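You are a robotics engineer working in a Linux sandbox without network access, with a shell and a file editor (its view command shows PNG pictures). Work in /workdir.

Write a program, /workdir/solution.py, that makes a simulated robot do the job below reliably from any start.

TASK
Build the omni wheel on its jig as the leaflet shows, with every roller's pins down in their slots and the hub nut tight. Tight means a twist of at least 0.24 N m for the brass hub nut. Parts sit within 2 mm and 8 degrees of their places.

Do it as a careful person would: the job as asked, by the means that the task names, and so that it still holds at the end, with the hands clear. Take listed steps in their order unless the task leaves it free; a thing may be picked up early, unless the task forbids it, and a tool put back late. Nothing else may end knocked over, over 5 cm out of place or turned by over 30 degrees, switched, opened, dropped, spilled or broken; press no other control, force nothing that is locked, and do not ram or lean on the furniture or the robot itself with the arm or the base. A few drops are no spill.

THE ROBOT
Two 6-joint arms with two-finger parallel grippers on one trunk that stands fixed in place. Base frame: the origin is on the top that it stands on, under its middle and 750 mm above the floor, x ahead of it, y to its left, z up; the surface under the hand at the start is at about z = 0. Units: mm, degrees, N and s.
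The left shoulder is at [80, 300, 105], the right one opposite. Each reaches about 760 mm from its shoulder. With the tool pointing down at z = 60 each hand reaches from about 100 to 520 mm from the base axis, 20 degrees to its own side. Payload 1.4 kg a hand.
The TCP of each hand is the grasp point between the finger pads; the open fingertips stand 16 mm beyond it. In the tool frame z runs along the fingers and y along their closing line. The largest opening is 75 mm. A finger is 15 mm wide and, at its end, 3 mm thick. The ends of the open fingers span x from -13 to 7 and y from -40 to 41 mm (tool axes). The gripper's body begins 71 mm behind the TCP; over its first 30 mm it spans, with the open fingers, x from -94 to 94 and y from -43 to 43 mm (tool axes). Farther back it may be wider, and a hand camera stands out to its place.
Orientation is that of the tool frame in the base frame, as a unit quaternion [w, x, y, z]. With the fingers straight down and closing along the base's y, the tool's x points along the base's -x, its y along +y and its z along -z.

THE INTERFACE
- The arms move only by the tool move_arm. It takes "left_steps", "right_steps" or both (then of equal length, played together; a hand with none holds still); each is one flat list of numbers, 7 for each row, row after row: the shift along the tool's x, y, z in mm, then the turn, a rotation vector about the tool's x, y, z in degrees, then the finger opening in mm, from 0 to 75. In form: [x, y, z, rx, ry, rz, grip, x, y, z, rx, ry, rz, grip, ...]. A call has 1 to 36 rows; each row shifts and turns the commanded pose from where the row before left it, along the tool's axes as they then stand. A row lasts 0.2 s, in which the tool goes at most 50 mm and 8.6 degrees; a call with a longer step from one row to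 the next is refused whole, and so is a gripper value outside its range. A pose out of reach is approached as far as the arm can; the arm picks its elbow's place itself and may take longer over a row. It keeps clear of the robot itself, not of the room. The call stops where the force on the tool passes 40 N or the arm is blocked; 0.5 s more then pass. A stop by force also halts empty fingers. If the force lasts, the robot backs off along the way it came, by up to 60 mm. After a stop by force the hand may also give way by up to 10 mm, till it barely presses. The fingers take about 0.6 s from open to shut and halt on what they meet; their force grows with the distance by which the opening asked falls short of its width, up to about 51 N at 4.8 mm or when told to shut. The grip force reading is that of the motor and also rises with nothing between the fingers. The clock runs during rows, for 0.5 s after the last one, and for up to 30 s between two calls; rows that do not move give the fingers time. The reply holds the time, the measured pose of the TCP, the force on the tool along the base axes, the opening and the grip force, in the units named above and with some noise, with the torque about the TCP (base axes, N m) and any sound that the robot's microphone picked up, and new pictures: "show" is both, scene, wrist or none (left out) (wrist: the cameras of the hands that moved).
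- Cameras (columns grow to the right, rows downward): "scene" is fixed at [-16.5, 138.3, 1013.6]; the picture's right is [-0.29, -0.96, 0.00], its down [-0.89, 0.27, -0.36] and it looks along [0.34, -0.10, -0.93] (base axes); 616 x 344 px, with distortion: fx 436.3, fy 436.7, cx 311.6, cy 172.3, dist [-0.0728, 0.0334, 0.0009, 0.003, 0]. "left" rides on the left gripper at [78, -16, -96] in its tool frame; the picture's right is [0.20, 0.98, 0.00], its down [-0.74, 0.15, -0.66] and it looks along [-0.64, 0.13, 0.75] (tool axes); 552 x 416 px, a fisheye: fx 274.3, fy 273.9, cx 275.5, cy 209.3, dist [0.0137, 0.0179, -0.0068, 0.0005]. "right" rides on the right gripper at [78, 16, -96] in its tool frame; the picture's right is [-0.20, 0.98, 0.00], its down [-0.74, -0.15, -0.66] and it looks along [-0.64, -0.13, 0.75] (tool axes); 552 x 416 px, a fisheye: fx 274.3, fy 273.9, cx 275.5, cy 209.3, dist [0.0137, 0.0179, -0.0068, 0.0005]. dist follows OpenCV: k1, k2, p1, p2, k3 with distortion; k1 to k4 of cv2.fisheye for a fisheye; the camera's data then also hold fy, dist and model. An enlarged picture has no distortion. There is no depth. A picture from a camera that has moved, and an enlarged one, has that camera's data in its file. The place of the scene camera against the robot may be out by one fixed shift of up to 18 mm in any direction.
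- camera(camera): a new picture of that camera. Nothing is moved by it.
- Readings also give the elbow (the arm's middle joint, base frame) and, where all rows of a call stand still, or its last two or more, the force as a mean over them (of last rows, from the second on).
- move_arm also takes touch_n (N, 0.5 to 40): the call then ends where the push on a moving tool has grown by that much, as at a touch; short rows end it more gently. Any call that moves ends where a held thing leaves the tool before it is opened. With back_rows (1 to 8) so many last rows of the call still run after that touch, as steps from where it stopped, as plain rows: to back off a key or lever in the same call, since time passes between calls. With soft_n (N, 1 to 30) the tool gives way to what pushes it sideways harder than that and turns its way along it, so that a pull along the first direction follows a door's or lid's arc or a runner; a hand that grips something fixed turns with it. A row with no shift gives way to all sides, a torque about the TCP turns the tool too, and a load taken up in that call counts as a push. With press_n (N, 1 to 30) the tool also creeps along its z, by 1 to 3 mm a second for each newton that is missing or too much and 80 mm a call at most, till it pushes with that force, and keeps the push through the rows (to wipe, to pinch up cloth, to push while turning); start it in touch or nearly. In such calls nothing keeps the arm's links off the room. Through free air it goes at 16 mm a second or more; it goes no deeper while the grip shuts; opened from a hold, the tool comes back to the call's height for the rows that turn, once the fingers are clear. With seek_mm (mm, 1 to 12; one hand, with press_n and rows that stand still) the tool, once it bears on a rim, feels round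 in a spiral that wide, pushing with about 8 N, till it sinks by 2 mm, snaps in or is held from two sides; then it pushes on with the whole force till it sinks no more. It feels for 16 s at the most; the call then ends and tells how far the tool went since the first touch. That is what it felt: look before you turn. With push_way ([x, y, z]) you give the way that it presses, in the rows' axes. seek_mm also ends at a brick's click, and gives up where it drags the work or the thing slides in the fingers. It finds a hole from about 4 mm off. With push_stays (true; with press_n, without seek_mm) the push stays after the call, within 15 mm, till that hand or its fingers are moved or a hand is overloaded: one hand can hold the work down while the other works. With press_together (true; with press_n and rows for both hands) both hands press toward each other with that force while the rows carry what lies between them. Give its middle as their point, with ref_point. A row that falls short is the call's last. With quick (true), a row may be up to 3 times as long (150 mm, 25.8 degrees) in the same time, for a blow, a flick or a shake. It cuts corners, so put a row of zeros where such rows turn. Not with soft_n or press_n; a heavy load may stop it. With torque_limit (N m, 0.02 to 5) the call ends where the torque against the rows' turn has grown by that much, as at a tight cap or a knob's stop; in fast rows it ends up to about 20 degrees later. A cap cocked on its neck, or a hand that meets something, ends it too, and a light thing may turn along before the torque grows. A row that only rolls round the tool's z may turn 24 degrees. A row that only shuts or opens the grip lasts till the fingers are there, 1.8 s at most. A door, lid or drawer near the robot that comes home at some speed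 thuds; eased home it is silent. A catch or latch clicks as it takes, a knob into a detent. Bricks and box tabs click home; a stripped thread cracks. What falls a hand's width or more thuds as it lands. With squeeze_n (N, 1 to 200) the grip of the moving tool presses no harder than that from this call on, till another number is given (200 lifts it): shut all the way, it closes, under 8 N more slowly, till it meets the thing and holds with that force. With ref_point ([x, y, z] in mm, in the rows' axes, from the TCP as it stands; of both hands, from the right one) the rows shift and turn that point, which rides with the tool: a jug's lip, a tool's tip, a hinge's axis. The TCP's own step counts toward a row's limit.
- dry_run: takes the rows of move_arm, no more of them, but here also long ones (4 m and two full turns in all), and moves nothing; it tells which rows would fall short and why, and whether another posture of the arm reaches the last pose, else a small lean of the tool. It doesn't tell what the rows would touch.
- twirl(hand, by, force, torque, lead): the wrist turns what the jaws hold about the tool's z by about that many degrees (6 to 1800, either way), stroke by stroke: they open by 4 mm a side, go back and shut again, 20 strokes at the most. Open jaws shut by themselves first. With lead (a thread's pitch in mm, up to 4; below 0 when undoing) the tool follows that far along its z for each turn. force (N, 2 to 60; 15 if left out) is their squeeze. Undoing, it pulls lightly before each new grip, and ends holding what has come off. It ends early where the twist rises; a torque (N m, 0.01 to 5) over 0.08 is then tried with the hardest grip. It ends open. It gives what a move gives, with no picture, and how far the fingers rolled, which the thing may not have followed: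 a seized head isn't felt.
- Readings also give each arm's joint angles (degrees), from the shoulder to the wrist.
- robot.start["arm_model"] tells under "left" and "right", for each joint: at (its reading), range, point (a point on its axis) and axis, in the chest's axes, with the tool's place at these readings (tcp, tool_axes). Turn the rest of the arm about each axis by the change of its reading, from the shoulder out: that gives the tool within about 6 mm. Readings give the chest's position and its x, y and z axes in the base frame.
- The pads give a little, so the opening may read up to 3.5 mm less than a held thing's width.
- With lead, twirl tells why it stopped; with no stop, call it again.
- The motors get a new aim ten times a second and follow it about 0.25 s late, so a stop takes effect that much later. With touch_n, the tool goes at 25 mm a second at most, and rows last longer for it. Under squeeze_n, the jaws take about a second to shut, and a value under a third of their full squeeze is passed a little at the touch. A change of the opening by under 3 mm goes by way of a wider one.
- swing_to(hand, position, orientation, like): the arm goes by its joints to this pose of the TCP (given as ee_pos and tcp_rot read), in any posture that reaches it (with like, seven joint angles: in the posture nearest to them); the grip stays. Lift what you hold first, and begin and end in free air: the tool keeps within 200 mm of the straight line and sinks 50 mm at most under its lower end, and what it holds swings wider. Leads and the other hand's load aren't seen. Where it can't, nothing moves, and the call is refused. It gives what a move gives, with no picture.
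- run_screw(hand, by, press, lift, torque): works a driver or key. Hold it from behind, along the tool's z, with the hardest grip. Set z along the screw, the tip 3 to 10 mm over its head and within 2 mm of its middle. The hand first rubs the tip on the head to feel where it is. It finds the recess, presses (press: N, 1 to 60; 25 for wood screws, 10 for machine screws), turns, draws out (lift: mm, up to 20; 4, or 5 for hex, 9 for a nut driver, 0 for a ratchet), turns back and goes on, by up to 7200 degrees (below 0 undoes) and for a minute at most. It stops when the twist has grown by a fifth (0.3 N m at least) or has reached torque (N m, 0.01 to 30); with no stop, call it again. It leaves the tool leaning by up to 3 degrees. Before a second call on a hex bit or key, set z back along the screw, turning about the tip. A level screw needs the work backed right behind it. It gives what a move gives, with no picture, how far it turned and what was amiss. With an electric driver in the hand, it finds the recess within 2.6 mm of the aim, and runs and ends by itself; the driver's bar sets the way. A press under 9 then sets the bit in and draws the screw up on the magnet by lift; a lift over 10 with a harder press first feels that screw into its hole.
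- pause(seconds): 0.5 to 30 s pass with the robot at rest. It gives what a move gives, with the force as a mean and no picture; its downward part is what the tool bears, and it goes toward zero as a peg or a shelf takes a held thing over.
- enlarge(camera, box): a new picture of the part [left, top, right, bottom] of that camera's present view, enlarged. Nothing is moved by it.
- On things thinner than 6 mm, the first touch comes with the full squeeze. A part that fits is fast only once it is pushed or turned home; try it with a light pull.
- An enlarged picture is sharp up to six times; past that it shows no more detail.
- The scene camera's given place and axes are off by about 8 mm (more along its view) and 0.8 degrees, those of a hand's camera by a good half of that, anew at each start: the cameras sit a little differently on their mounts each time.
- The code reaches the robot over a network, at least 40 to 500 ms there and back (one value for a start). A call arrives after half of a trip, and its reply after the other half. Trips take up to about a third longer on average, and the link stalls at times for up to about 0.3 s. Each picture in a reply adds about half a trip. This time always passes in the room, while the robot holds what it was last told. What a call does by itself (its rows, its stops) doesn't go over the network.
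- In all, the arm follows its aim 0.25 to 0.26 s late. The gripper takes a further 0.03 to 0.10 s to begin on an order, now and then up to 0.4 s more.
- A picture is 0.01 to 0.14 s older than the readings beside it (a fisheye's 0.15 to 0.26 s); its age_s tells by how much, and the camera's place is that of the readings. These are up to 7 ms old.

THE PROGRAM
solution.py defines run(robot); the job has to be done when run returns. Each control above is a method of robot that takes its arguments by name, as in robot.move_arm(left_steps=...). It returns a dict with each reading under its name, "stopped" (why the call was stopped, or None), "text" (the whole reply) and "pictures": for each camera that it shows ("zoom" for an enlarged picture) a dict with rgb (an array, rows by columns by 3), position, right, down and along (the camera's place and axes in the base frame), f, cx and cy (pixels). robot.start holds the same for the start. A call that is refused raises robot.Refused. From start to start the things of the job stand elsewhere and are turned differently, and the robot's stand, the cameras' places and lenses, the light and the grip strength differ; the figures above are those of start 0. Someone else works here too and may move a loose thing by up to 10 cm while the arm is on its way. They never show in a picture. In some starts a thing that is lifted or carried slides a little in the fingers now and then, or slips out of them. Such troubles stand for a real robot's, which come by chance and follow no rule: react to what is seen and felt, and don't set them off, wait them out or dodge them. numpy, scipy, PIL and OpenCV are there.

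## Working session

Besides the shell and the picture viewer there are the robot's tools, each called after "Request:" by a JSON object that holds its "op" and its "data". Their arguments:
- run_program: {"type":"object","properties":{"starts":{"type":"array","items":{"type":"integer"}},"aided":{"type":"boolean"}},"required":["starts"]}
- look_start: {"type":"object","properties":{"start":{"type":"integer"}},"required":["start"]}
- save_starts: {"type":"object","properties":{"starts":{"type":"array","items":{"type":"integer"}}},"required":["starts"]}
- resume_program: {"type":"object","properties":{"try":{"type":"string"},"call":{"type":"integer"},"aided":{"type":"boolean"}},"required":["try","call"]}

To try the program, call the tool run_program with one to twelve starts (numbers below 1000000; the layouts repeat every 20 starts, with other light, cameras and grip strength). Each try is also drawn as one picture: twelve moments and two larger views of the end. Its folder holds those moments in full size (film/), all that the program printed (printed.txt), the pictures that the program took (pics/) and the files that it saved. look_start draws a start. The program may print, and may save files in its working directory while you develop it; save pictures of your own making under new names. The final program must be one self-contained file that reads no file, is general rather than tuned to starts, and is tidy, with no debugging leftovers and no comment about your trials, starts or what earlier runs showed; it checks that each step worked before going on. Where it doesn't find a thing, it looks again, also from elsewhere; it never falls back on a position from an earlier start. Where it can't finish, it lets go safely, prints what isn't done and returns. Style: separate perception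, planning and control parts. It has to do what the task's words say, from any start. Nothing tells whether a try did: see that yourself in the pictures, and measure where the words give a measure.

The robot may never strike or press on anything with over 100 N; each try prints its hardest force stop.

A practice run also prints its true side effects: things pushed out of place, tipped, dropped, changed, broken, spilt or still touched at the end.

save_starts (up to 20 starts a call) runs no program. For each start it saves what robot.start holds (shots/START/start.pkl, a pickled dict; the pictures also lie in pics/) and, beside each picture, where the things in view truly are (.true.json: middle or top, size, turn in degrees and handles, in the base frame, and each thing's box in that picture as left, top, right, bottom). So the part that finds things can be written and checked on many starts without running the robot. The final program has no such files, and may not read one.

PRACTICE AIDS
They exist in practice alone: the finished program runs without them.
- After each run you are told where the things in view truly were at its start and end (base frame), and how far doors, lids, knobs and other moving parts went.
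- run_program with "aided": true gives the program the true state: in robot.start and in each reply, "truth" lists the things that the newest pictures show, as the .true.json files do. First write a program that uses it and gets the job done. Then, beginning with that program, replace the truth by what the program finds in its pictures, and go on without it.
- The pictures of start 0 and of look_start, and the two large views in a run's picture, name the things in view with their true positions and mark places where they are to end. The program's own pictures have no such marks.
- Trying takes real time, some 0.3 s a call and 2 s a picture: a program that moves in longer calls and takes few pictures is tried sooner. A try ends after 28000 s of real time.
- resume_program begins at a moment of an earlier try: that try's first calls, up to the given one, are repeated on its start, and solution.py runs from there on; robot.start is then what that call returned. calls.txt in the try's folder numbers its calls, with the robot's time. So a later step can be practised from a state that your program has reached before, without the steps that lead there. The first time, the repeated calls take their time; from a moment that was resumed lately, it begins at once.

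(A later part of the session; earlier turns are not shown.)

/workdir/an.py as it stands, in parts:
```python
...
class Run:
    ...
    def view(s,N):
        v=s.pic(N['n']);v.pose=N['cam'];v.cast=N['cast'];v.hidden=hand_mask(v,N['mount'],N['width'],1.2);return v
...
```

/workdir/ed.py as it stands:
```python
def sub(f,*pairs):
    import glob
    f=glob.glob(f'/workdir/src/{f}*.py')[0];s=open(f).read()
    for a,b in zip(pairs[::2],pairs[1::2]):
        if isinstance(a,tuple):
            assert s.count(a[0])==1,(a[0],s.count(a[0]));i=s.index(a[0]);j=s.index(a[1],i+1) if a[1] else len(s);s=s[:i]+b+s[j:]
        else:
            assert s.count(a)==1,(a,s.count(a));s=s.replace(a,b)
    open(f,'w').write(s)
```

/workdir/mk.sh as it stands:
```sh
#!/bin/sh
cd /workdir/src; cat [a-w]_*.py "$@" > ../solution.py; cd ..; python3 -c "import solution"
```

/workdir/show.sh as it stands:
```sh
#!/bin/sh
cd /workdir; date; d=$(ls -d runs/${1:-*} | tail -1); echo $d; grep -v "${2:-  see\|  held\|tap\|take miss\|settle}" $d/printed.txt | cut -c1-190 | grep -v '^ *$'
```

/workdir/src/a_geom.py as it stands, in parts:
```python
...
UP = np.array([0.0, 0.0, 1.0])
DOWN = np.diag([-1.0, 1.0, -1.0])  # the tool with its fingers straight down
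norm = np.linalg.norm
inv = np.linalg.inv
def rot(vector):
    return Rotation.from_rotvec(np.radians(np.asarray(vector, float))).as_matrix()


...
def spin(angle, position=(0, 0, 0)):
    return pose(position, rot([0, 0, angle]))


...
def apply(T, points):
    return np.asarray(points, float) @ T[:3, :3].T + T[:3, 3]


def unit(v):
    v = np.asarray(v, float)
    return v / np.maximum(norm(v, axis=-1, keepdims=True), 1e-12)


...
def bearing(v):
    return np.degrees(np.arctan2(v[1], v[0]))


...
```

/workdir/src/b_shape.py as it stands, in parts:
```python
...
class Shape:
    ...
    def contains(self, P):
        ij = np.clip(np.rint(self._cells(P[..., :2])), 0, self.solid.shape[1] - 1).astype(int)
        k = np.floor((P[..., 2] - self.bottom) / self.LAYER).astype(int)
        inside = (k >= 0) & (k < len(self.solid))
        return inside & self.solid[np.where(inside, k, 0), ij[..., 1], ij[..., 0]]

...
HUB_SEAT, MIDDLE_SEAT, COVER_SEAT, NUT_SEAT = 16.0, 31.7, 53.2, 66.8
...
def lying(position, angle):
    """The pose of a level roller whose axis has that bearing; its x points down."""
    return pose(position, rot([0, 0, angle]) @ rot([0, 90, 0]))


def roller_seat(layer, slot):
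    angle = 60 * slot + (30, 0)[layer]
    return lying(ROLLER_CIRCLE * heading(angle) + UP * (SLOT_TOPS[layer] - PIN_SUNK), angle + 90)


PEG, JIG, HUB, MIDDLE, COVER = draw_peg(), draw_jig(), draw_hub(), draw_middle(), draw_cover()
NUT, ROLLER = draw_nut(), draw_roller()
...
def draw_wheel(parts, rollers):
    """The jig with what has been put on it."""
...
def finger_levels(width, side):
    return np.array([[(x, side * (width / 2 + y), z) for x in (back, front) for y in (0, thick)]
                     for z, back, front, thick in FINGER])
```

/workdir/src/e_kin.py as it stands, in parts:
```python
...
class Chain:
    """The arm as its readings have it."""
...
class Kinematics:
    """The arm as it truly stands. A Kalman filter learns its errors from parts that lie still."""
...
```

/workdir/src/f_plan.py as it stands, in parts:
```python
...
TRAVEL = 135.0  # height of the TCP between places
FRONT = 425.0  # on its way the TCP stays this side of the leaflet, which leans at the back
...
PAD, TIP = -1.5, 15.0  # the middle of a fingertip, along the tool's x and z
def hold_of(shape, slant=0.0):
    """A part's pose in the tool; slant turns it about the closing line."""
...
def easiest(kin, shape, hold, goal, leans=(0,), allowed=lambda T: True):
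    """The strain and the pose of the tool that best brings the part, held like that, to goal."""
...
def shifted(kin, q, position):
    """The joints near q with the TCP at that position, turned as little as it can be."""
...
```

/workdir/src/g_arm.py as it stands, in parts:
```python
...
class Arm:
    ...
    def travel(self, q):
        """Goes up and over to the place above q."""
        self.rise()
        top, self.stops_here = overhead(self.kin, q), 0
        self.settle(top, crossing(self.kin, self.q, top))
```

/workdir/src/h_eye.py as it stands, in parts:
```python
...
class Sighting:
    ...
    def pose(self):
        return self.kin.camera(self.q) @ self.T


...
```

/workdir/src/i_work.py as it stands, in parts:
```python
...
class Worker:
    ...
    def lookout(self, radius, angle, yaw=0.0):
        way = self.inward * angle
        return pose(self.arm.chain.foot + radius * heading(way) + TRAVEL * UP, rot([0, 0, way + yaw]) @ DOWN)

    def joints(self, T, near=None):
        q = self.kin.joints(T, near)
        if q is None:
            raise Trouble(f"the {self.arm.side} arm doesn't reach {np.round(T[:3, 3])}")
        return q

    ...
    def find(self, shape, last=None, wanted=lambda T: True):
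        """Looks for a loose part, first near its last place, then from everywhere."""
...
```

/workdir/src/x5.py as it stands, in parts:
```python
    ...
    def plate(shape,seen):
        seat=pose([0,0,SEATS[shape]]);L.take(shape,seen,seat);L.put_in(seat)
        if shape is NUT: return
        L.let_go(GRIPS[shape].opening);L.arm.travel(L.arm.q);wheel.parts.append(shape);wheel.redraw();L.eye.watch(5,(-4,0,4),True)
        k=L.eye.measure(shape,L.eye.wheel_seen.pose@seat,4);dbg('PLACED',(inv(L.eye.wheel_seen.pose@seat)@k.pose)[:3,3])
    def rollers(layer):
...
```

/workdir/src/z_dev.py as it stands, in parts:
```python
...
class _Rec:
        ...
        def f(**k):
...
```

View /workdir/v/a.png

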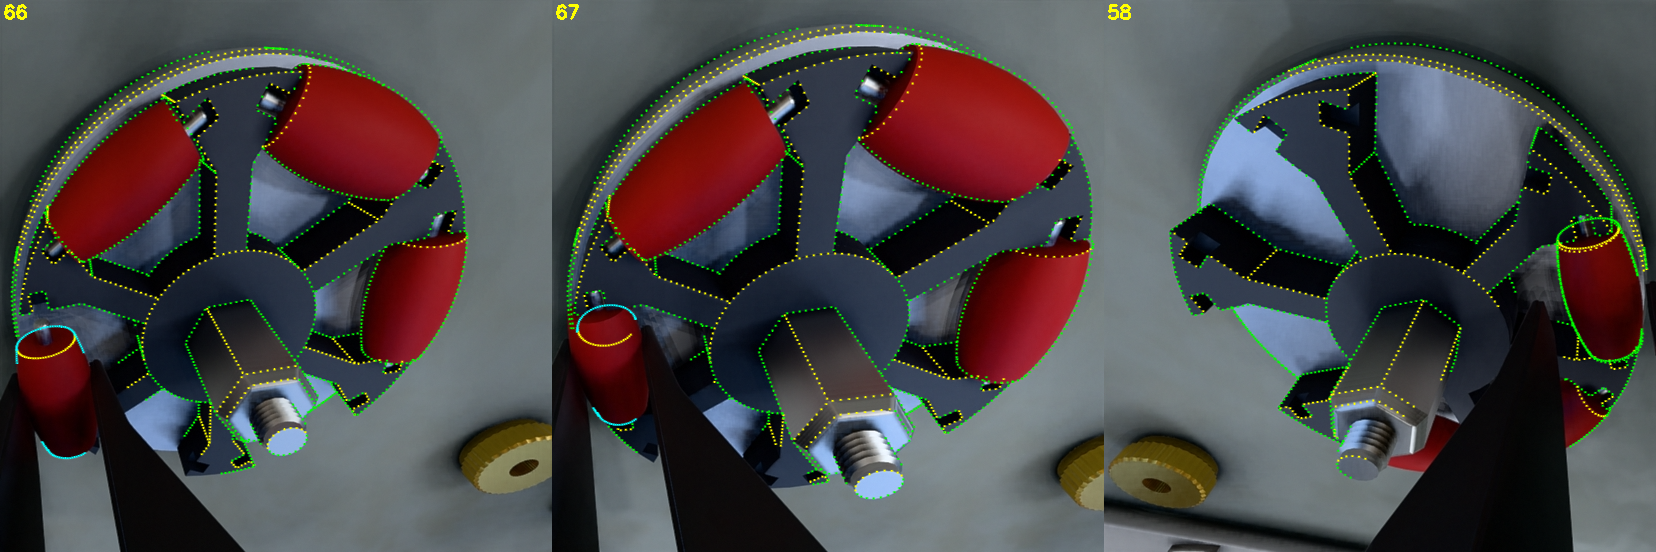

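```bash
cd /workdir && cat > t2.py <<'E'
from ed import sub
sub('c_','    found = (abs(gap) < 1.0) &','    found = (abs(gap) < np.clip(0.35 * view.f[0] / T[2, 3], 1.0, 1.5)) &')
sub('h_','LEAST_SUPPORT = 0.62','LEAST_SUPPORT = 0.6')
sub('x5','plate(MIDDLE,L.find(MIDDLE));','plate(MIDDLE,L.find(MIDDLE));rollers(1);','for vv in (v,None)','for vv in (v,)')
E
python3 t2.py && ./mk.sh x5.py z_dev.py
```

```text
(no output)
```

Request:
{"op": "run_program", "data": {"starts": [0,14], "aided": true}}

```text
start 0: the program ran to its end; ended at 687 s after 256 calls; force stops 0; side effects: none; picture: runs/018_start0/film.png
truly, at the start (base frame, mm): steel wheel jig middle [292.0, 58.0, 13.0], turned -4.0 degrees; grey hub plate middle [244.0, 321.0, 34.0], turned -94.0 degrees; blue middle plate middle [306.0, 449.0, 15.0], turned -80.0 degrees; white cover plate middle [386.0, 315.0, 11.0], turned -104.0 degrees; red roller middle [253.0, -103.0, 14.0], turned -177.0 degrees; red roller middle [257.0, -184.0, 14.0], turned -177.0 degrees; red roller middle [261.0, -266.0, 14.0], turned -177.0 degrees; red roller middle [315.0, -100.0, 14.0], turned -177.0 degrees; red roller middle [319.0, -182.0, 14.0], turned -177.0 degrees; red roller middle [323.0, -263.0, 14.0], turned -177.0 degrees; red roller middle [377.0, -97.0, 14.0], turned -177.0 degrees; red roller middle [381.0, -179.0, 14.0], turned -177.0 degrees; red roller middle [385.0, -261.0, 14.0], turned -177.0 degrees; red roller middle [439.0, -94.0, 14.0], turned -177.0 degrees; red roller middle [443.0, -176.0, 14.0], turned -177.0 degrees; red roller middle [447.0, -258.0, 14.0], turned -177.0 degrees
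truly, at the end (base frame, mm): steel wheel jig middle [292.0, 58.0, 13.0], turned -4.0 degrees; grey hub plate middle [292.0, 58.0, 46.0], turned 175.0 degrees; blue middle plate middle [312.0, 439.0, 15.0], turned -78.0 degrees; white cover plate middle [386.0, 315.0, 11.0], turned -104.0 degrees; red roller middle [253.0, -102.0, 14.0], turned 172.0 degrees; red roller middle [257.0, -184.0, 14.0], turned 180.0 degrees; red roller middle [261.0, -266.0, 14.0], turned -178.0 degrees; red roller middle [251.0, 86.0, 29.0], turned 3.0 degrees; red roller middle [296.0, 108.0, 29.0], turned -9.0 degrees; red roller middle [287.0, 9.0, 29.0], turned -9.0 degrees; red roller middle [333.0, 29.0, 29.0], turned 6.0 degrees; red roller middle [247.0, 37.0, 29.0], turned -8.0 degrees; red roller middle [337.0, 79.0, 29.0], turned 20.0 degrees; red roller middle [439.0, -94.0, 14.0], turned -179.0 degrees; red roller middle [443.0, -176.0, 14.0], turned -176.0 degrees; red roller middle [446.0, -258.0, 14.0], turned -176.0 degrees

start 14: the program ran to its end; ended at 83 s after 35 calls; force stops 0; side effects: none; picture: runs/018_start14/film.png
truly, at the start (base frame, mm): steel wheel jig middle [424.0, 46.0, 13.0], turned -97.0 degrees; grey hub plate middle [283.0, 261.0, 34.0], turned -90.0 degrees; blue middle plate middle [335.0, 393.0, 15.0], turned -76.0 degrees; white cover plate middle [425.0, 265.0, 11.0], turned -100.0 degrees; red roller middle [252.0, -134.0, 14.0], turned -177.0 degrees; red roller middle [257.0, -215.0, 14.0], turned -177.0 degrees; red roller middle [261.0, -297.0, 14.0], turned -177.0 degrees; red roller middle [314.0, -130.0, 14.0], turned -177.0 degrees; red roller middle [318.0, -212.0, 14.0], turned -177.0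 degrees; red roller middle [323.0, -294.0, 14.0], turned -177.0 degrees; red roller middle [376.0, -127.0, 14.0], turned -177.0 degrees; red roller middle [380.0, -209.0, 14.0], turned -177.0 degrees; red roller middle [385.0, -291.0, 14.0], turned -177.0 degrees; red roller middle [438.0, -123.0, 14.0], turned -177.0 degrees; red roller middle [442.0, -205.0, 14.0], turned -177.0 degrees; red roller middle [447.0, -287.0, 14.0], turned -177.0 degrees
truly, at the end (base frame, mm): steel wheel jig middle [424.0, 46.0, 13.0], turned -97.0 degrees; grey hub plate middle [283.0, 261.0, 34.0], turned -90.0 degrees; blue middle plate middle [335.0, 393.0, 15.0], turned -76.0 degrees; white cover plate middle [425.0, 265.0, 11.0], turned -100.0 degrees; red roller middle [252.0, -134.0, 14.0], turned -177.0 degrees; red roller middle [257.0, -215.0, 14.0], turned -177.0 degrees; red roller middle [261.0, -297.0, 14.0], turned -177.0 degrees; red roller middle [314.0, -130.0, 14.0], turned -177.0 degrees; red roller middle [318.0, -212.0, 14.0], turned -177.0 degrees; red roller middle [323.0, -294.0, 14.0], turned -177.0 degrees; red roller middle [376.0, -127.0, 14.0], turned -177.0 degrees; red roller middle [380.0, -209.0, 14.0], turned -177.0 degrees; red roller middle [385.0, -291.0, 14.0], turned -177.0 degrees; red roller middle [438.0, -123.0, 14.0], turned -177.0 degrees; red roller middle [442.0, -205.0, 14.0], turned -177.0 degrees; red roller middle [447.0, -287.0, 14.0], turned -177.0 degrees
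```

```bash
cd /workdir && for s in 0 14; do ./show.sh "018*t$s" '  see\|  held\|settle\|mount\|state\|peg\|line up\|gripped\|\^\|File' | cut -c1-140; done
```

```text
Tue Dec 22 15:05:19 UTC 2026
runs/018_start0
[c53 p22 t140] LOWERED the grey hub plate 1.6 [-0.48 -0.97  0.    0.08  0.49  1.6 ] [-1.5, 3.6, 1.7]
[c54 p22 t142] down? 1.53 [2.8, -4.2, 3.3]
[c61 p24 t153] PLACED [0.09 0.09 0.76]
[c103 p37 t293] LOWERED a roller -0.13 [-0.37  0.33 -0.    0.13  0.33  0.59] [-2.4, -5.4, 1.1]
[c107 p38 t299] PLACED [0.21 0.24 0.48]
[c130 p46 t360] LOWERED a roller 0.08 [ 0.57  1.19 -0.   -0.08 -0.    0.35] [-4.2, -9.2, 0.8]
[c134 p47 t366] PLACED [0.29 0.03 0.28]
[c158 p55 t431] LOWERED a roller -0.5 [-0.65  0.9  -0.    0.5  -0.16  0.21] [-0.6, -2.6, 3.2]
[c162 p56 t437] PLACED [ 0.34 -0.08  0.34]
[c181 p63 t492] LOWERED a roller 0.02 [ 0.36  0.72  0.   -0.02 -0.42 -0.32] [-1.7, -3.4, 2.4]
[c185 p64 t498] PLACED [ 0.18 -0.4  -0.49]
[c206 p72 t554] LOWERED a roller 0.48 [ 1.15  1.31  0.   -0.48 -0.05 -0.56] [-0.1, -0.1, 2.7]
[c210 p73 t561] PLACED [ 0.41 -0.06 -0.33]
[c230 p80 t617] LOWERED a roller -0.32 [ 0.43  0.53  0.    0.32  0.34 -0.26] [-0.4, -0.6, 3.3]
[c234 p81 t622] PLACED [ 0.45  0.27 -0.33]
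Traceback (most recent call last):
<run_path>.Trouble: the fingers didn't close on the blue middle plate
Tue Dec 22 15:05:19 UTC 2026
runs/018_start14
Traceback (most recent call last):
<run_path>.Trouble: the left arm doesn't reach [357. 115. 135.]
```

```bash
cd /workdir && ./show.sh '018*t0' zzz | grep -B14 Traceback | cut -c1-170; n=$(ls runs/018_start0/pics/*.png | wc -l); python3 an.py '018*t0' $((n-5)) $((n-4)) $((n-3)); ls runs/018_start0/film | tail -3
```

```text
[c238 p81 t642]     settle left 3 [ 0.29  0.24 -0.09  0.18  0.2   0.1 ] [ 0.23  0.7   0.86 -0.63  0.64  0.64] [-0.09 -0.67 -0.36]
[c240 p83 t642]   see the blue middle plate 0.92 1195 [288.49 448.54   4.32] d [0.18 0.65 0.86] tilt 0.04 yaw 39.57
[c241 p83 t649]     settle left 8 [ 0.03 -0.16  0.07 -0.21  0.06  0.07] [ 0.34  0.98  0.74 -0.33  0.68  0.62] [0.44 0.25 0.28]
[c242 p84 t649]   see the blue middle plate 0.94 1442 [289.32 448.32   4.43] d [ 0.83 -0.23  0.11] tilt 0.07 yaw 39.56
[c243 p84 t654]     settle left 4 [ 0.3   0.03  0.17 -0.02  0.2   0.1 ] [ 0.06  0.86  0.61 -0.41  0.51  0.56] [-0.19 -1.25 -0.74]
[c244 p85 t654]   see the blue middle plate 0.95 1237 [288.7  448.38   4.14] d [-0.38 -0.13  0.15] tilt 0.02 yaw 39.6
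[c245 p85 t658]     settle left 0 [-0.02 -0.85 -0.41  0.34 -0.   -0.12] [ 0.28  1.74  1.13 -0.77  0.65  0.75] [1.4  1.21 5.42]
[c246 p85 t661]     settle left 0 [-0.03 -0.73 -0.5   0.63  0.   -0.12] [ 0.29  1.83  1.33 -1.14  0.65  0.78] [0.69 0.79 5.41]
[c247 p85 t664]     settle left 0 [ 0.06 -0.66 -0.61  0.55  0.11  0.07] [ 0.21  1.94  1.56 -1.22  0.54  0.61] [1.54 1.02 5.37]
[c248 p85 t667]     settle left 0 [-0.04 -0.64 -0.6   0.54  0.01 -0.23] [ 0.3   2.08  1.7  -1.34  0.61  0.89] [1.25 1.36 5.25]
[c249 p85 t670]     settle left 0 [-0.2  -0.55 -0.62  0.63 -0.01 -0.42] [ 0.47  2.16  1.87 -1.57  0.63  1.14] [0.49 1.9  5.04]
[c250 p85 t673]     settle left 0 [-0.11 -0.72 -0.45  0.39 -0.11 -0.32] [ 0.42  2.46  1.85 -1.48  0.73  1.15] [1.14 1.33 5.01]
[c251 p85 t677]     settle left 0 [-0.01 -0.62 -0.48  0.64  0.29 -0.12] [ 0.36  2.54  2.   -1.84  0.36  1.03] [0.01 1.26 4.85]
[c253 p85 t682] gripped 0.0 23.6 [-0.39  0.   35.85]
Traceback (most recent call last):
09_457s.png
10_572s.png
11_687s.png
```

View /workdir/v/a.png

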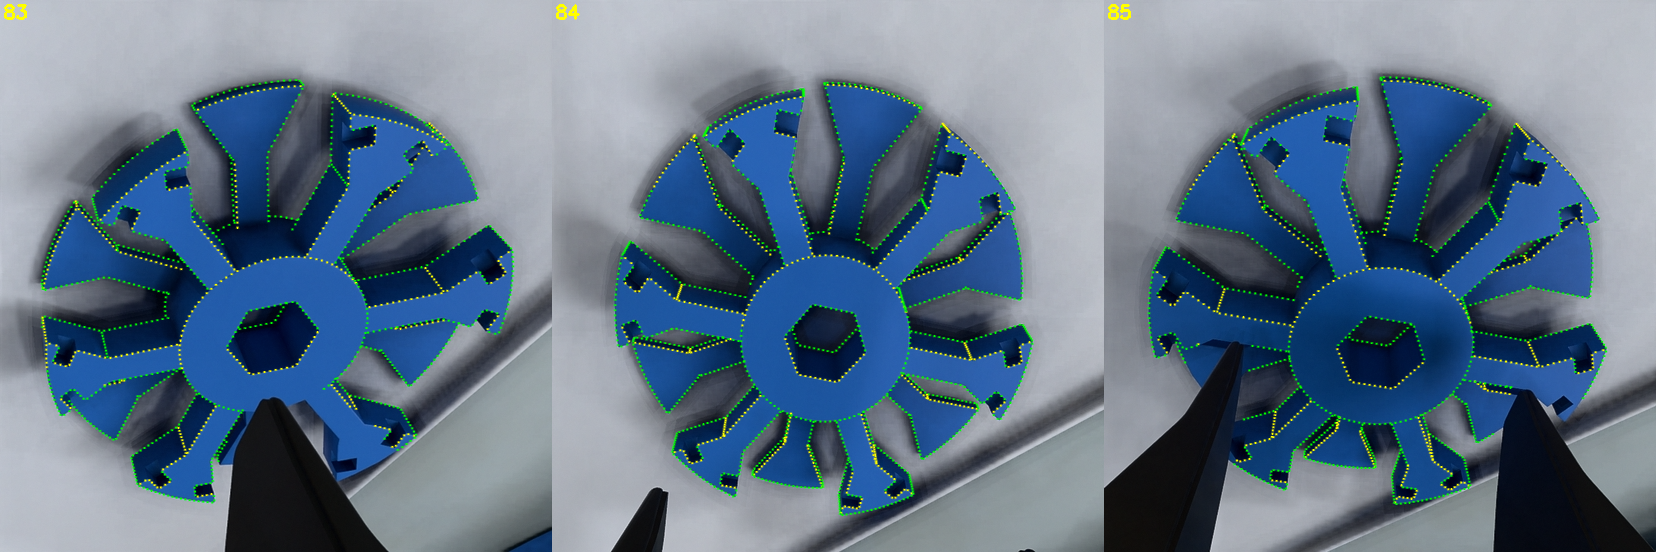

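```bash
cd /workdir && cat > t2.py <<'E'
from ed import sub
sub('f_','''    return pose([PAD, 0, TIP], rot([0, slant, 0]) @ DOWN) @ pose([-0.1 * slant, 0, -tips - corner / 2])''',
'''    return (pose([PAD, 0, TIP], rot([0, slant, 0]) @ DOWN)
            @ spin(30, [-0.1 * slant, 0, -tips - corner / 2]))''')
sub('i_',('        T = self.lookout(norm(way[:2])','    def find_here'),'''        T = self.lookout(norm(way[:2]), self.inward * bearing(way), yaw) @ pose([-30, 0, 0])
        self.look_from(T)

    def look_from(self, T):
        foot = self.arm.chain.foot
        way = (T[:3, 3] - foot) * [1, 1, 0]
        near, far = (foot + unit(way) * np.clip(norm(way), 130, reach) for reach in (380, 440))
        far[0] = min(far[0], FRONT - 25)
        q = self.joints(pose(near + 90 * UP, T[:3, :3]))
        self.arm.travel(shifted(self.kin, q, far + TRAVEL * UP))

''',
'self.arm.travel(self.joints(self.lookout(260, -15)))','self.look_from(self.lookout(260, -15))',
'arm.travel(self.joints(self.lookout(*place)))','self.look_from(self.lookout(*place))',
'            self.arm.travel(self.joints(T))\n','            self.look_from(T)\n')
sub('x5',"plate(HUB,hub);rollers(0);plate(MIDDLE,L.find(MIDDLE));rollers(1);","far=L.eye.wheel_seen.pose[0,3]>350;plate(HUB,hub);far and rollers(0);plate(MIDDLE,L.find(MIDDLE));far and rollers(1);")
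E
python3 t2.py && ./mk.sh x5.py z_dev.py
```

```text
(no output)
```

Request:
{"op": "run_program", "data": {"starts": [0,14], "aided": true}}

```text
start 0: the program ran to its end; ended at 169 s after 67 calls; force stops 0; side effects: none; picture: runs/019_start0/film.png
truly, at the start (base frame, mm): steel wheel jig middle [292.0, 58.0, 13.0], turned -4.0 degrees; grey hub plate middle [244.0, 321.0, 34.0], turned -94.0 degrees; blue middle plate middle [306.0, 449.0, 15.0], turned -80.0 degrees; white cover plate middle [386.0, 315.0, 11.0], turned -104.0 degrees; red roller middle [253.0, -103.0, 14.0], turned -177.0 degrees; red roller middle [257.0, -184.0, 14.0], turned -177.0 degrees; red roller middle [261.0, -266.0, 14.0], turned -177.0 degrees; red roller middle [315.0, -100.0, 14.0], turned -177.0 degrees; red roller middle [319.0, -182.0, 14.0], turned -177.0 degrees; red roller middle [323.0, -263.0, 14.0], turned -177.0 degrees; red roller middle [377.0, -97.0, 14.0], turned -177.0 degrees; red roller middle [381.0, -179.0, 14.0], turned -177.0 degrees; red roller middle [385.0, -261.0, 14.0], turned -177.0 degrees; red roller middle [439.0, -94.0, 14.0], turned -177.0 degrees; red roller middle [443.0, -176.0, 14.0], turned -177.0 degrees; red roller middle [447.0, -258.0, 14.0], turned -177.0 degrees
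truly, at the end (base frame, mm): steel wheel jig middle [292.0, 58.0, 13.0], turned -4.0 degrees; grey hub plate middle [292.0, 58.0, 46.0], turned -123.0 degrees; blue middle plate middle [254.0, 424.0, 15.0], turned -80.0 degrees; white cover plate middle [386.0, 315.0, 11.0], turned -104.0 degrees; red roller middle [253.0, -103.0, 14.0], turned -177.0 degrees; red roller middle [257.0, -184.0, 14.0], turned -177.0 degrees; red roller middle [261.0, -266.0, 14.0], turned -177.0 degrees; red roller middle [315.0, -100.0, 14.0], turned -177.0 degrees; red roller middle [319.0, -182.0, 14.0], turned -177.0 degrees; red roller middle [323.0, -263.0, 14.0], turned -177.0 degrees; red roller middle [377.0, -97.0, 14.0], turned -177.0 degrees; red roller middle [381.0, -179.0, 14.0], turned -177.0 degrees; red roller middle [385.0, -261.0, 14.0], turned -177.0 degrees; red roller middle [439.0, -94.0, 14.0], turned -177.0 degrees; red roller middle [443.0, -176.0, 14.0], turned -177.0 degrees; red roller middle [447.0, -258.0, 14.0], turned -177.0 degrees

start 14: the program ran to its end; ended at 259 s after 112 calls; force stops 0; side effects: omni roller0 is still touched; omni lower is still touched; picture: runs/019_start14/film.png
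truly, at the start (base frame, mm): steel wheel jig middle [424.0, 46.0, 13.0], turned -97.0 degrees; grey hub plate middle [283.0, 261.0, 34.0], turned -90.0 degrees; blue middle plate middle [335.0, 393.0, 15.0], turned -76.0 degrees; white cover plate middle [425.0, 265.0, 11.0], turned -100.0 degrees; red roller middle [252.0, -134.0, 14.0], turned -177.0 degrees; red roller middle [257.0, -215.0, 14.0], turned -177.0 degrees; red roller middle [261.0, -297.0, 14.0], turned -177.0 degrees; red roller middle [314.0, -130.0, 14.0], turned -177.0 degrees; red roller middle [318.0, -212.0, 14.0], turned -177.0 degrees; red roller middle [323.0, -294.0, 14.0], turned -177.0 degrees; red roller middle [376.0, -127.0, 14.0], turned -177.0 degrees; red roller middle [380.0, -209.0, 14.0], turned -177.0 degrees; red roller middle [385.0, -291.0, 14.0], turned -177.0 degrees; red roller middle [438.0, -123.0, 14.0], turned -177.0 degrees; red roller middle [442.0, -205.0, 14.0], turned -177.0 degrees; red roller middle [447.0, -287.0, 14.0], turned -177.0 degrees
truly, at the end (base frame, mm): steel wheel jig middle [424.0, 46.0, 13.0], turned -97.0 degrees; grey hub plate middle [424.0, 46.0, 46.0], turned 142.0 degrees; blue middle plate middle [335.0, 393.0, 15.0], turned -76.0 degrees; white cover plate middle [425.0, 265.0, 11.0], turned -100.0 degrees; red roller middle [457.0, 88.0, 36.0], turned 36.0 degrees; red roller middle [256.0, -215.0, 14.0], turned 6.0 degrees; red roller middle [261.0, -297.0, 14.0], turned 2.0 degrees; red roller middle [314.0, -130.0, 14.0], turned 6.0 degrees; red roller middle [318.0, -212.0, 14.0], turned 2.0 degrees; red roller middle [323.0, -294.0, 14.0], turned 4.0 degrees; red roller middle [376.0, -127.0, 14.0], turned 2.0 degrees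; red roller middle [380.0, -209.0, 14.0], turned 6.0 degrees; red roller middle [385.0, -290.0, 14.0], turned -3.0 degrees; red roller middle [438.0, -123.0, 14.0], turned 2.0 degrees; red roller middle [442.0, -205.0, 14.0], turned 2.0 degrees; red roller middle [447.0, -287.0, 14.0], turned 2.0 degrees
```

```bash
cd /workdir && for s in 0 14; do ./show.sh "019*t$s" '  see\|  held\|settle\|mount\|state\|peg\|line up\|gripped\|\^\|File' | cut -c1-140; done
```

```text
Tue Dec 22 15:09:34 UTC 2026
runs/019_start0
[c52 p22 t135] LOWERED the grey hub plate 1.68 [-0.3  -0.91  0.    0.18  0.4   1.68] [0.4, 1.4, 3.2]
[c53 p22 t138] down? 1.63 [4.4, -3.4, 3.9]
[c60 p24 t148] PLACED [0.04 0.02 0.38]
Traceback (most recent call last):
<run_path>.Trouble: the blue middle plate isn't where it was
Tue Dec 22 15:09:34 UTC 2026
runs/019_start14
[c56 p23 t133] LOWERED the grey hub plate 1.04 [ 0.09 -0.47  0.    0.11  0.37  1.04] [-0.3, 1.6, 2.7]
[c57 p23 t135] down? 0.95 [7.9, -3.4, 4.7]
[c64 p25 t144] PLACED [0.1  0.09 0.23]
[c92 p36 t234] LOWERED a roller 5.63 [ 0.01  0.87  0.   -5.63  0.27 -0.27] [-2.6, -4.0, 2.3]
[c96 p37 t239] LOWERED a roller 5.84 [ 0.59  0.75  0.   -5.84  0.31 -0.3 ] [-0.8, -1.0, 4.1]
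[c100 p38 t244] LOWERED a roller 6.03 [ 0.75  0.93  0.   -6.03  0.22 -0.23] [1.9, 6.4, 5.9]
[c104 p39 t249] LOWERED a roller 5.89 [ 1.76  0.79  0.   -5.89 -6.26  0.19] [1.0, 1.4, 5.0]
[c108 p40 t254] LOWERED a roller 5.76 [ 1.96  0.13  0.   -5.76 -3.72 -0.08] [1.4, 2.8, 4.1]
[c112 p41 t259] LOWERED a roller 5.74 [ 2.06  0.05  0.   -5.74 -3.74 -0.07] [-0.4, -1.0, 3.5]
Traceback (most recent call last):
<run_path>.Trouble: a roller doesn't go in
```

```bash
cd /workdir && python3 an.py '019*t14' 35 36 39; cat > t1.py <<'E'
from an import *
r=Run('019*t14');np.set_printoptions(precision=2,suppress=True,linewidth=170)
N=[n for n in r.notes if n['n']==36][-1];T=N['cam']@inv(N['mount']);print(N['q'],N['hold'][:3],(inv(N['wheel'])@T)[:3],sep='\n')
P=apply(inv(N['wheel'])@T,np.array([finger_levels(19,s) for s in(-1,1)]));print(np.c_[norm(P.mean(2)[...,:2],axis=-1),P.mean(2)[...,2]])
E
python3 t1.py
```

```text
[ 55.6   61.42  36.32  72.11 111.9  -85.3 ]
[[-0.38  0.01 -0.93  0.14]
 [ 0.    1.    0.01 -0.14]
 [ 0.93  0.   -0.38 12.1 ]]
[[ 0.4  -0.85  0.35 39.04]
 [-0.84 -0.49 -0.23 27.39]
 [ 0.37 -0.2  -0.91 44.53]]
[[61.16 60.56 59.95 60.05 69.63 82.58 32.53 39.03 46.03 56.01 86.92 98.97]
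 [39.6  37.76 36.38 35.74 40.7  61.23 28.16 34.39 41.2  50.84 78.77 90.62]]
```

View /workdir/v/a.png

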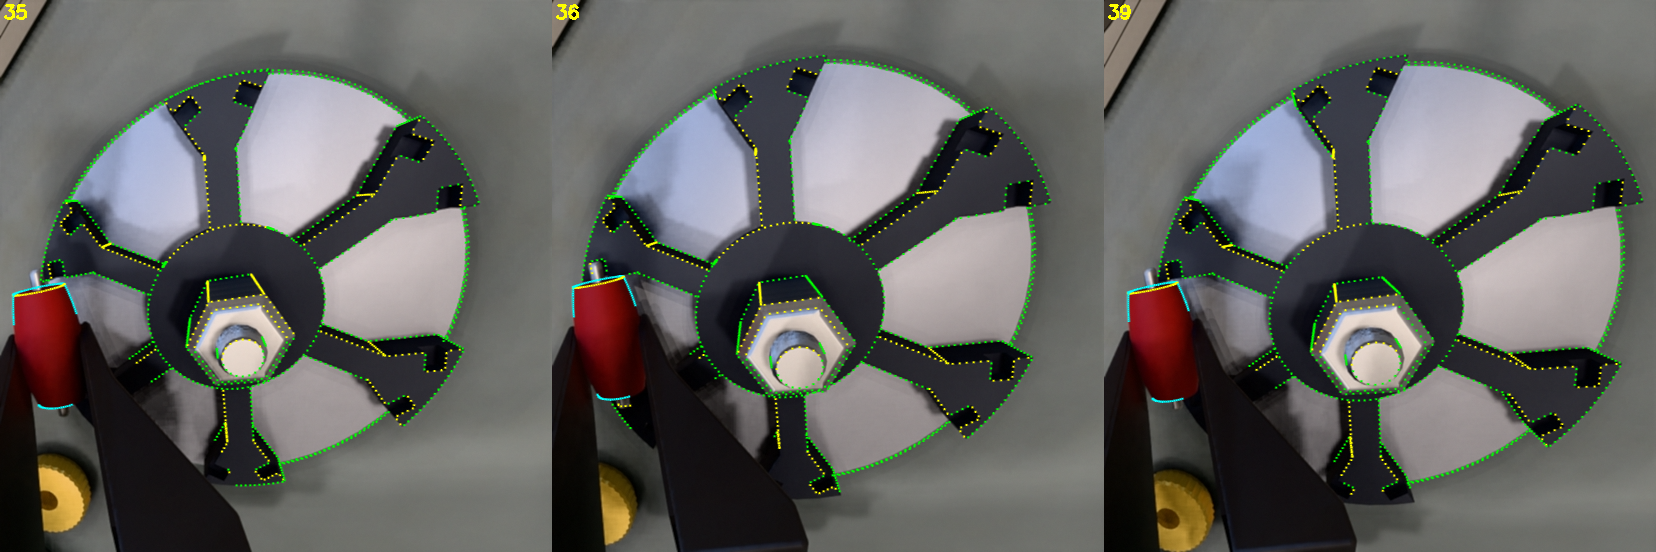

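```bash
cd /workdir && cat > t2.py <<'E'
from ed import sub
sub('f_',"        return pose([PAD - 0.12 * slant, 0, TIP + tips], rot([0, slant, 0]) @ DOWN) @ lying([0, 0, 0], 0)",
"""        crown = [PAD + 0.17 * slant, 0, TIP + tips + 0.04 * abs(slant)]
        return pose(crown, rot([0, slant, 0]) @ DOWN) @ lying([0, 0, 0], 0)""",
"44, 18, -4.5)","44, 24, -4.0)",
('def clears_shaft','def plan_grasp'),'''def finger_skin(width, margin):
    """Points all over the fingers' outer faces, that far out from them."""
    points = []
    for side in (-1, 1):
        levels = finger_levels(width + 2 * margin, side)[:5, 1::2] + [[-margin, 0, 0], [margin, 0, 0]]
        for low, high in zip(levels, levels[1:]):
            points += [np.linspace(*row, 12) for row in np.linspace(low, high, 10)]
    return np.vstack(points)


SKIN = finger_skin(20, 1.5)
BARE_WHEELS = [draw_wheel([HUB], []), draw_wheel([HUB, MIDDLE], [])]


def plan_place(kin, shape, hold, wheel, seat):
    """The strain and the tool's pose for a seat, with the fingers clear of spokes and shaft."""
    def clear(T):
        below = BARE_WHEELS[int(seat[2, 3] > MIDDLE_SEAT)]
        return shape is not ROLLER or not below.contains(apply(inv(wheel) @ T, SKIN)).any()

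    return easiest(kin, shape, hold, wheel @ seat, np.arange(-21, 22, 3), clear)


''')
E
python3 t2.py; cat > t1.py <<'E'
from an import *
import json
r=Run('019*t14');np.set_printoptions(precision=1,suppress=True,linewidth=170)
K={s:Kinematics(Chain(r.start['arm_model'][s],np.array(r.start['chest position'])),np.eye(4)) for s in('left','right')}
print(K['right'].chain.low,K['right'].chain.high)
for s in range(20):
    th=[t for f in glob.glob(f'shots/{s}/pics/*scene*.true.json') for t in (lambda j:j if isinstance(j,list) else j.get('things',j))(json.load(open(f)))]
    j=[t for t in th if 'jig' in t['name']];ro=[t['middle'] for t in th if 'roller' in t['name']]
    if not j: print(s,'nojig');continue
    j=j[0];W=spin([v for k,v in j.items() if 'turn' in k][0],[*j['middle'][:2],0]);d=norm(W[:2,3]-[80,-300])
    if d<440: print(s,round(d),end='; ');continue
    o=[]
    for l in(0,1):
        for k in range(6):
            c,T,sl=min([(c+abs(sl),T,sl) for sl in(0,7,-7,14,-14,21,-21) for c,T in [plan_place(K['right'],ROLLER,hold_of(ROLLER,sl),W,roller_seat(l,k))]],key=lambda x:x[0])
            if c>8: o.append(f"{c:.0f}/s{sl}/e{K['right'].joints(T)[2]:.0f}/L{plan_place(K['left'],ROLLER,hold_of(ROLLER),W,roller_seat(l,k))[0]:.0f}" if T is not None else 'X')
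    print('\n',s,round(d),*o,'| Lr',np.sort(norm(np.array(ro)[:,:2]-[80,300],axis=1))[:6].round())
E
python3 t1.py
```

```text
[-148.  -88.   17.  -88.    2. -118.] [173. 118. 175.  88. 178. 118.]Traceback (most recent call last):
  File "/workdir/t1.py", line 8, in <module>
    j=[t for t in th if 'jig' in t['name']];ro=[t['middle'] for t in th if 'roller' in t['name']]
                                                ~^^^^^^^^^^
KeyError: 'middle'
```

```bash
cd /workdir && head -c 300 shots/0/pics/*scene*.true.json | tr -d ' \n'; echo; sed -i "s/^    j=\[t for/    th=[dict(t,middle=[v for k,v in t.items() if k.startswith(('mid','pos','cent'))][0]) for t in th]\n&/" t1.py; python3 t1.py
```

```text
{"time_s":0.0,"things":[{"name":"steelwheeljig","centre":[292.0,58.0,13.0],"size":[123.0,123.0,26.0],"yaw":-4.0,"tilt":0,"foot_top_z":[0.0,26.0],"box":[278,165,330,216]},{"name":"greyhubplate","centre":[244.0,321.0,34.0],"size":[118.0,112.0,60.0],"yaw":-94.0,
[-148.  -88.   17.  -88.    2. -118.] [173. 118. 175.  88. 178. 118.]Traceback (most recent call last):
  File "/workdir/t1.py", line 11, in <module>
    j=j[0];W=spin([v for k,v in j.items() if 'turn' in k][0],[*j['middle'][:2],0]);d=norm(W[:2,3]-[80,-300])
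                  ~~~~~~~~~~~~~~~~~~~~~~~~~~~~~~~~~~~~~~~^^^
IndexError: list index out of range
```

```bash
cd /workdir && sed -i "s/'turn' in k/'yaw' in k/" t1.py; python3 t1.py
```

```text
[-148.  -88.   17.  -88.    2. -118.] [173. 118. 175.  88. 178. 118.]
0 416; 
 1 482 8/s7/e40/L2 18/s14/e43/L2 9/s0/e45/L7 20/s14/e43/L1 18/s14/e41/L2 14/s14/e48/L2 27/s21/e48/L1 23/s0/e33/L0 | Lr [428. 457. 493. 504. 529. 533.]
2 426; 
 3 472 14/s7/e46/L1 13/s7/e43/L2 9/s7/e41/L1 14/s14/e45/L1 15/s7/e39/L1 | Lr [422. 453. 490. 496. 523. 532.]
4 383; 
 5 473 14/s7/e42/L1 15/s14/e45/L2 14/s14/e57/L1 14/s14/e43/L2 8/s0/e43/L0 20/s7/e35/L1 | Lr [362. 384. 414. 442. 451. 460.]
6 428; 
 7 488 18/s7/e38/L8 24/s14/e36/L1 14/s14/e53/L2 19/s14/e40/L2 27/s21/e46/L1 45/s7/e28/L1 21/s21/e50/L2 14/s14/e46/L3 | Lr [458. 489. 512. 525. 532. 559.]

 8 464 11/s7/e41/L1 13/s7/e45/L2 14/s7/e47/L0 13/s7/e40/L1 | Lr [391. 426. 464. 466. 494. 511.]
9 409; 
 10 493 18/s14/e37/L2 9/s0/e52/L11 29/s14/e42/L18 38/s21/e40/L16 32/s-21/e41/L17 25/s21/e41/L6 14/s7/e42/L2 17/s14/e51/L15 29/s21/e50/L10 X | Lr [435. 465. 501. 510. 536. 542.]
11 435; 12 440; 13 399; 
 14 488 25/s14/e54/L22 30/s14/e36/L13 38/s7/e35/L26 20/s14/e41/L8 10/s7/e46/L27 31/s21/e58/L16 78/s7/e26/L28 27/s21/e42/L12 14/s14/e42/L2 | Lr [467. 490. 520. 545. 554. 565.]

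 15 504 36/s21/e32/L1 44/s-7/e25/L0 21/s21/e49/L2 14/s14/e44/L2 23/s21/e43/L2 X 28/s21/e39/L1 15/s14/e39/L1 | Lr [383. 412. 449. 460. 484. 490.]
16 417; 17 383; 
 18 444 11/s7/e44/L2 12/s0/e36/L1 | Lr [465. 485. 513. 545. 546. 562.]

 19 465 14/s7/e48/L1 14/s7/e39/L0 12/s7/e39/L2 16/s14/e42/L2 9/s0/e38/L0 16/s7/e38/L1 | Lr [435. 465. 501. 510. 536. 542.]
```

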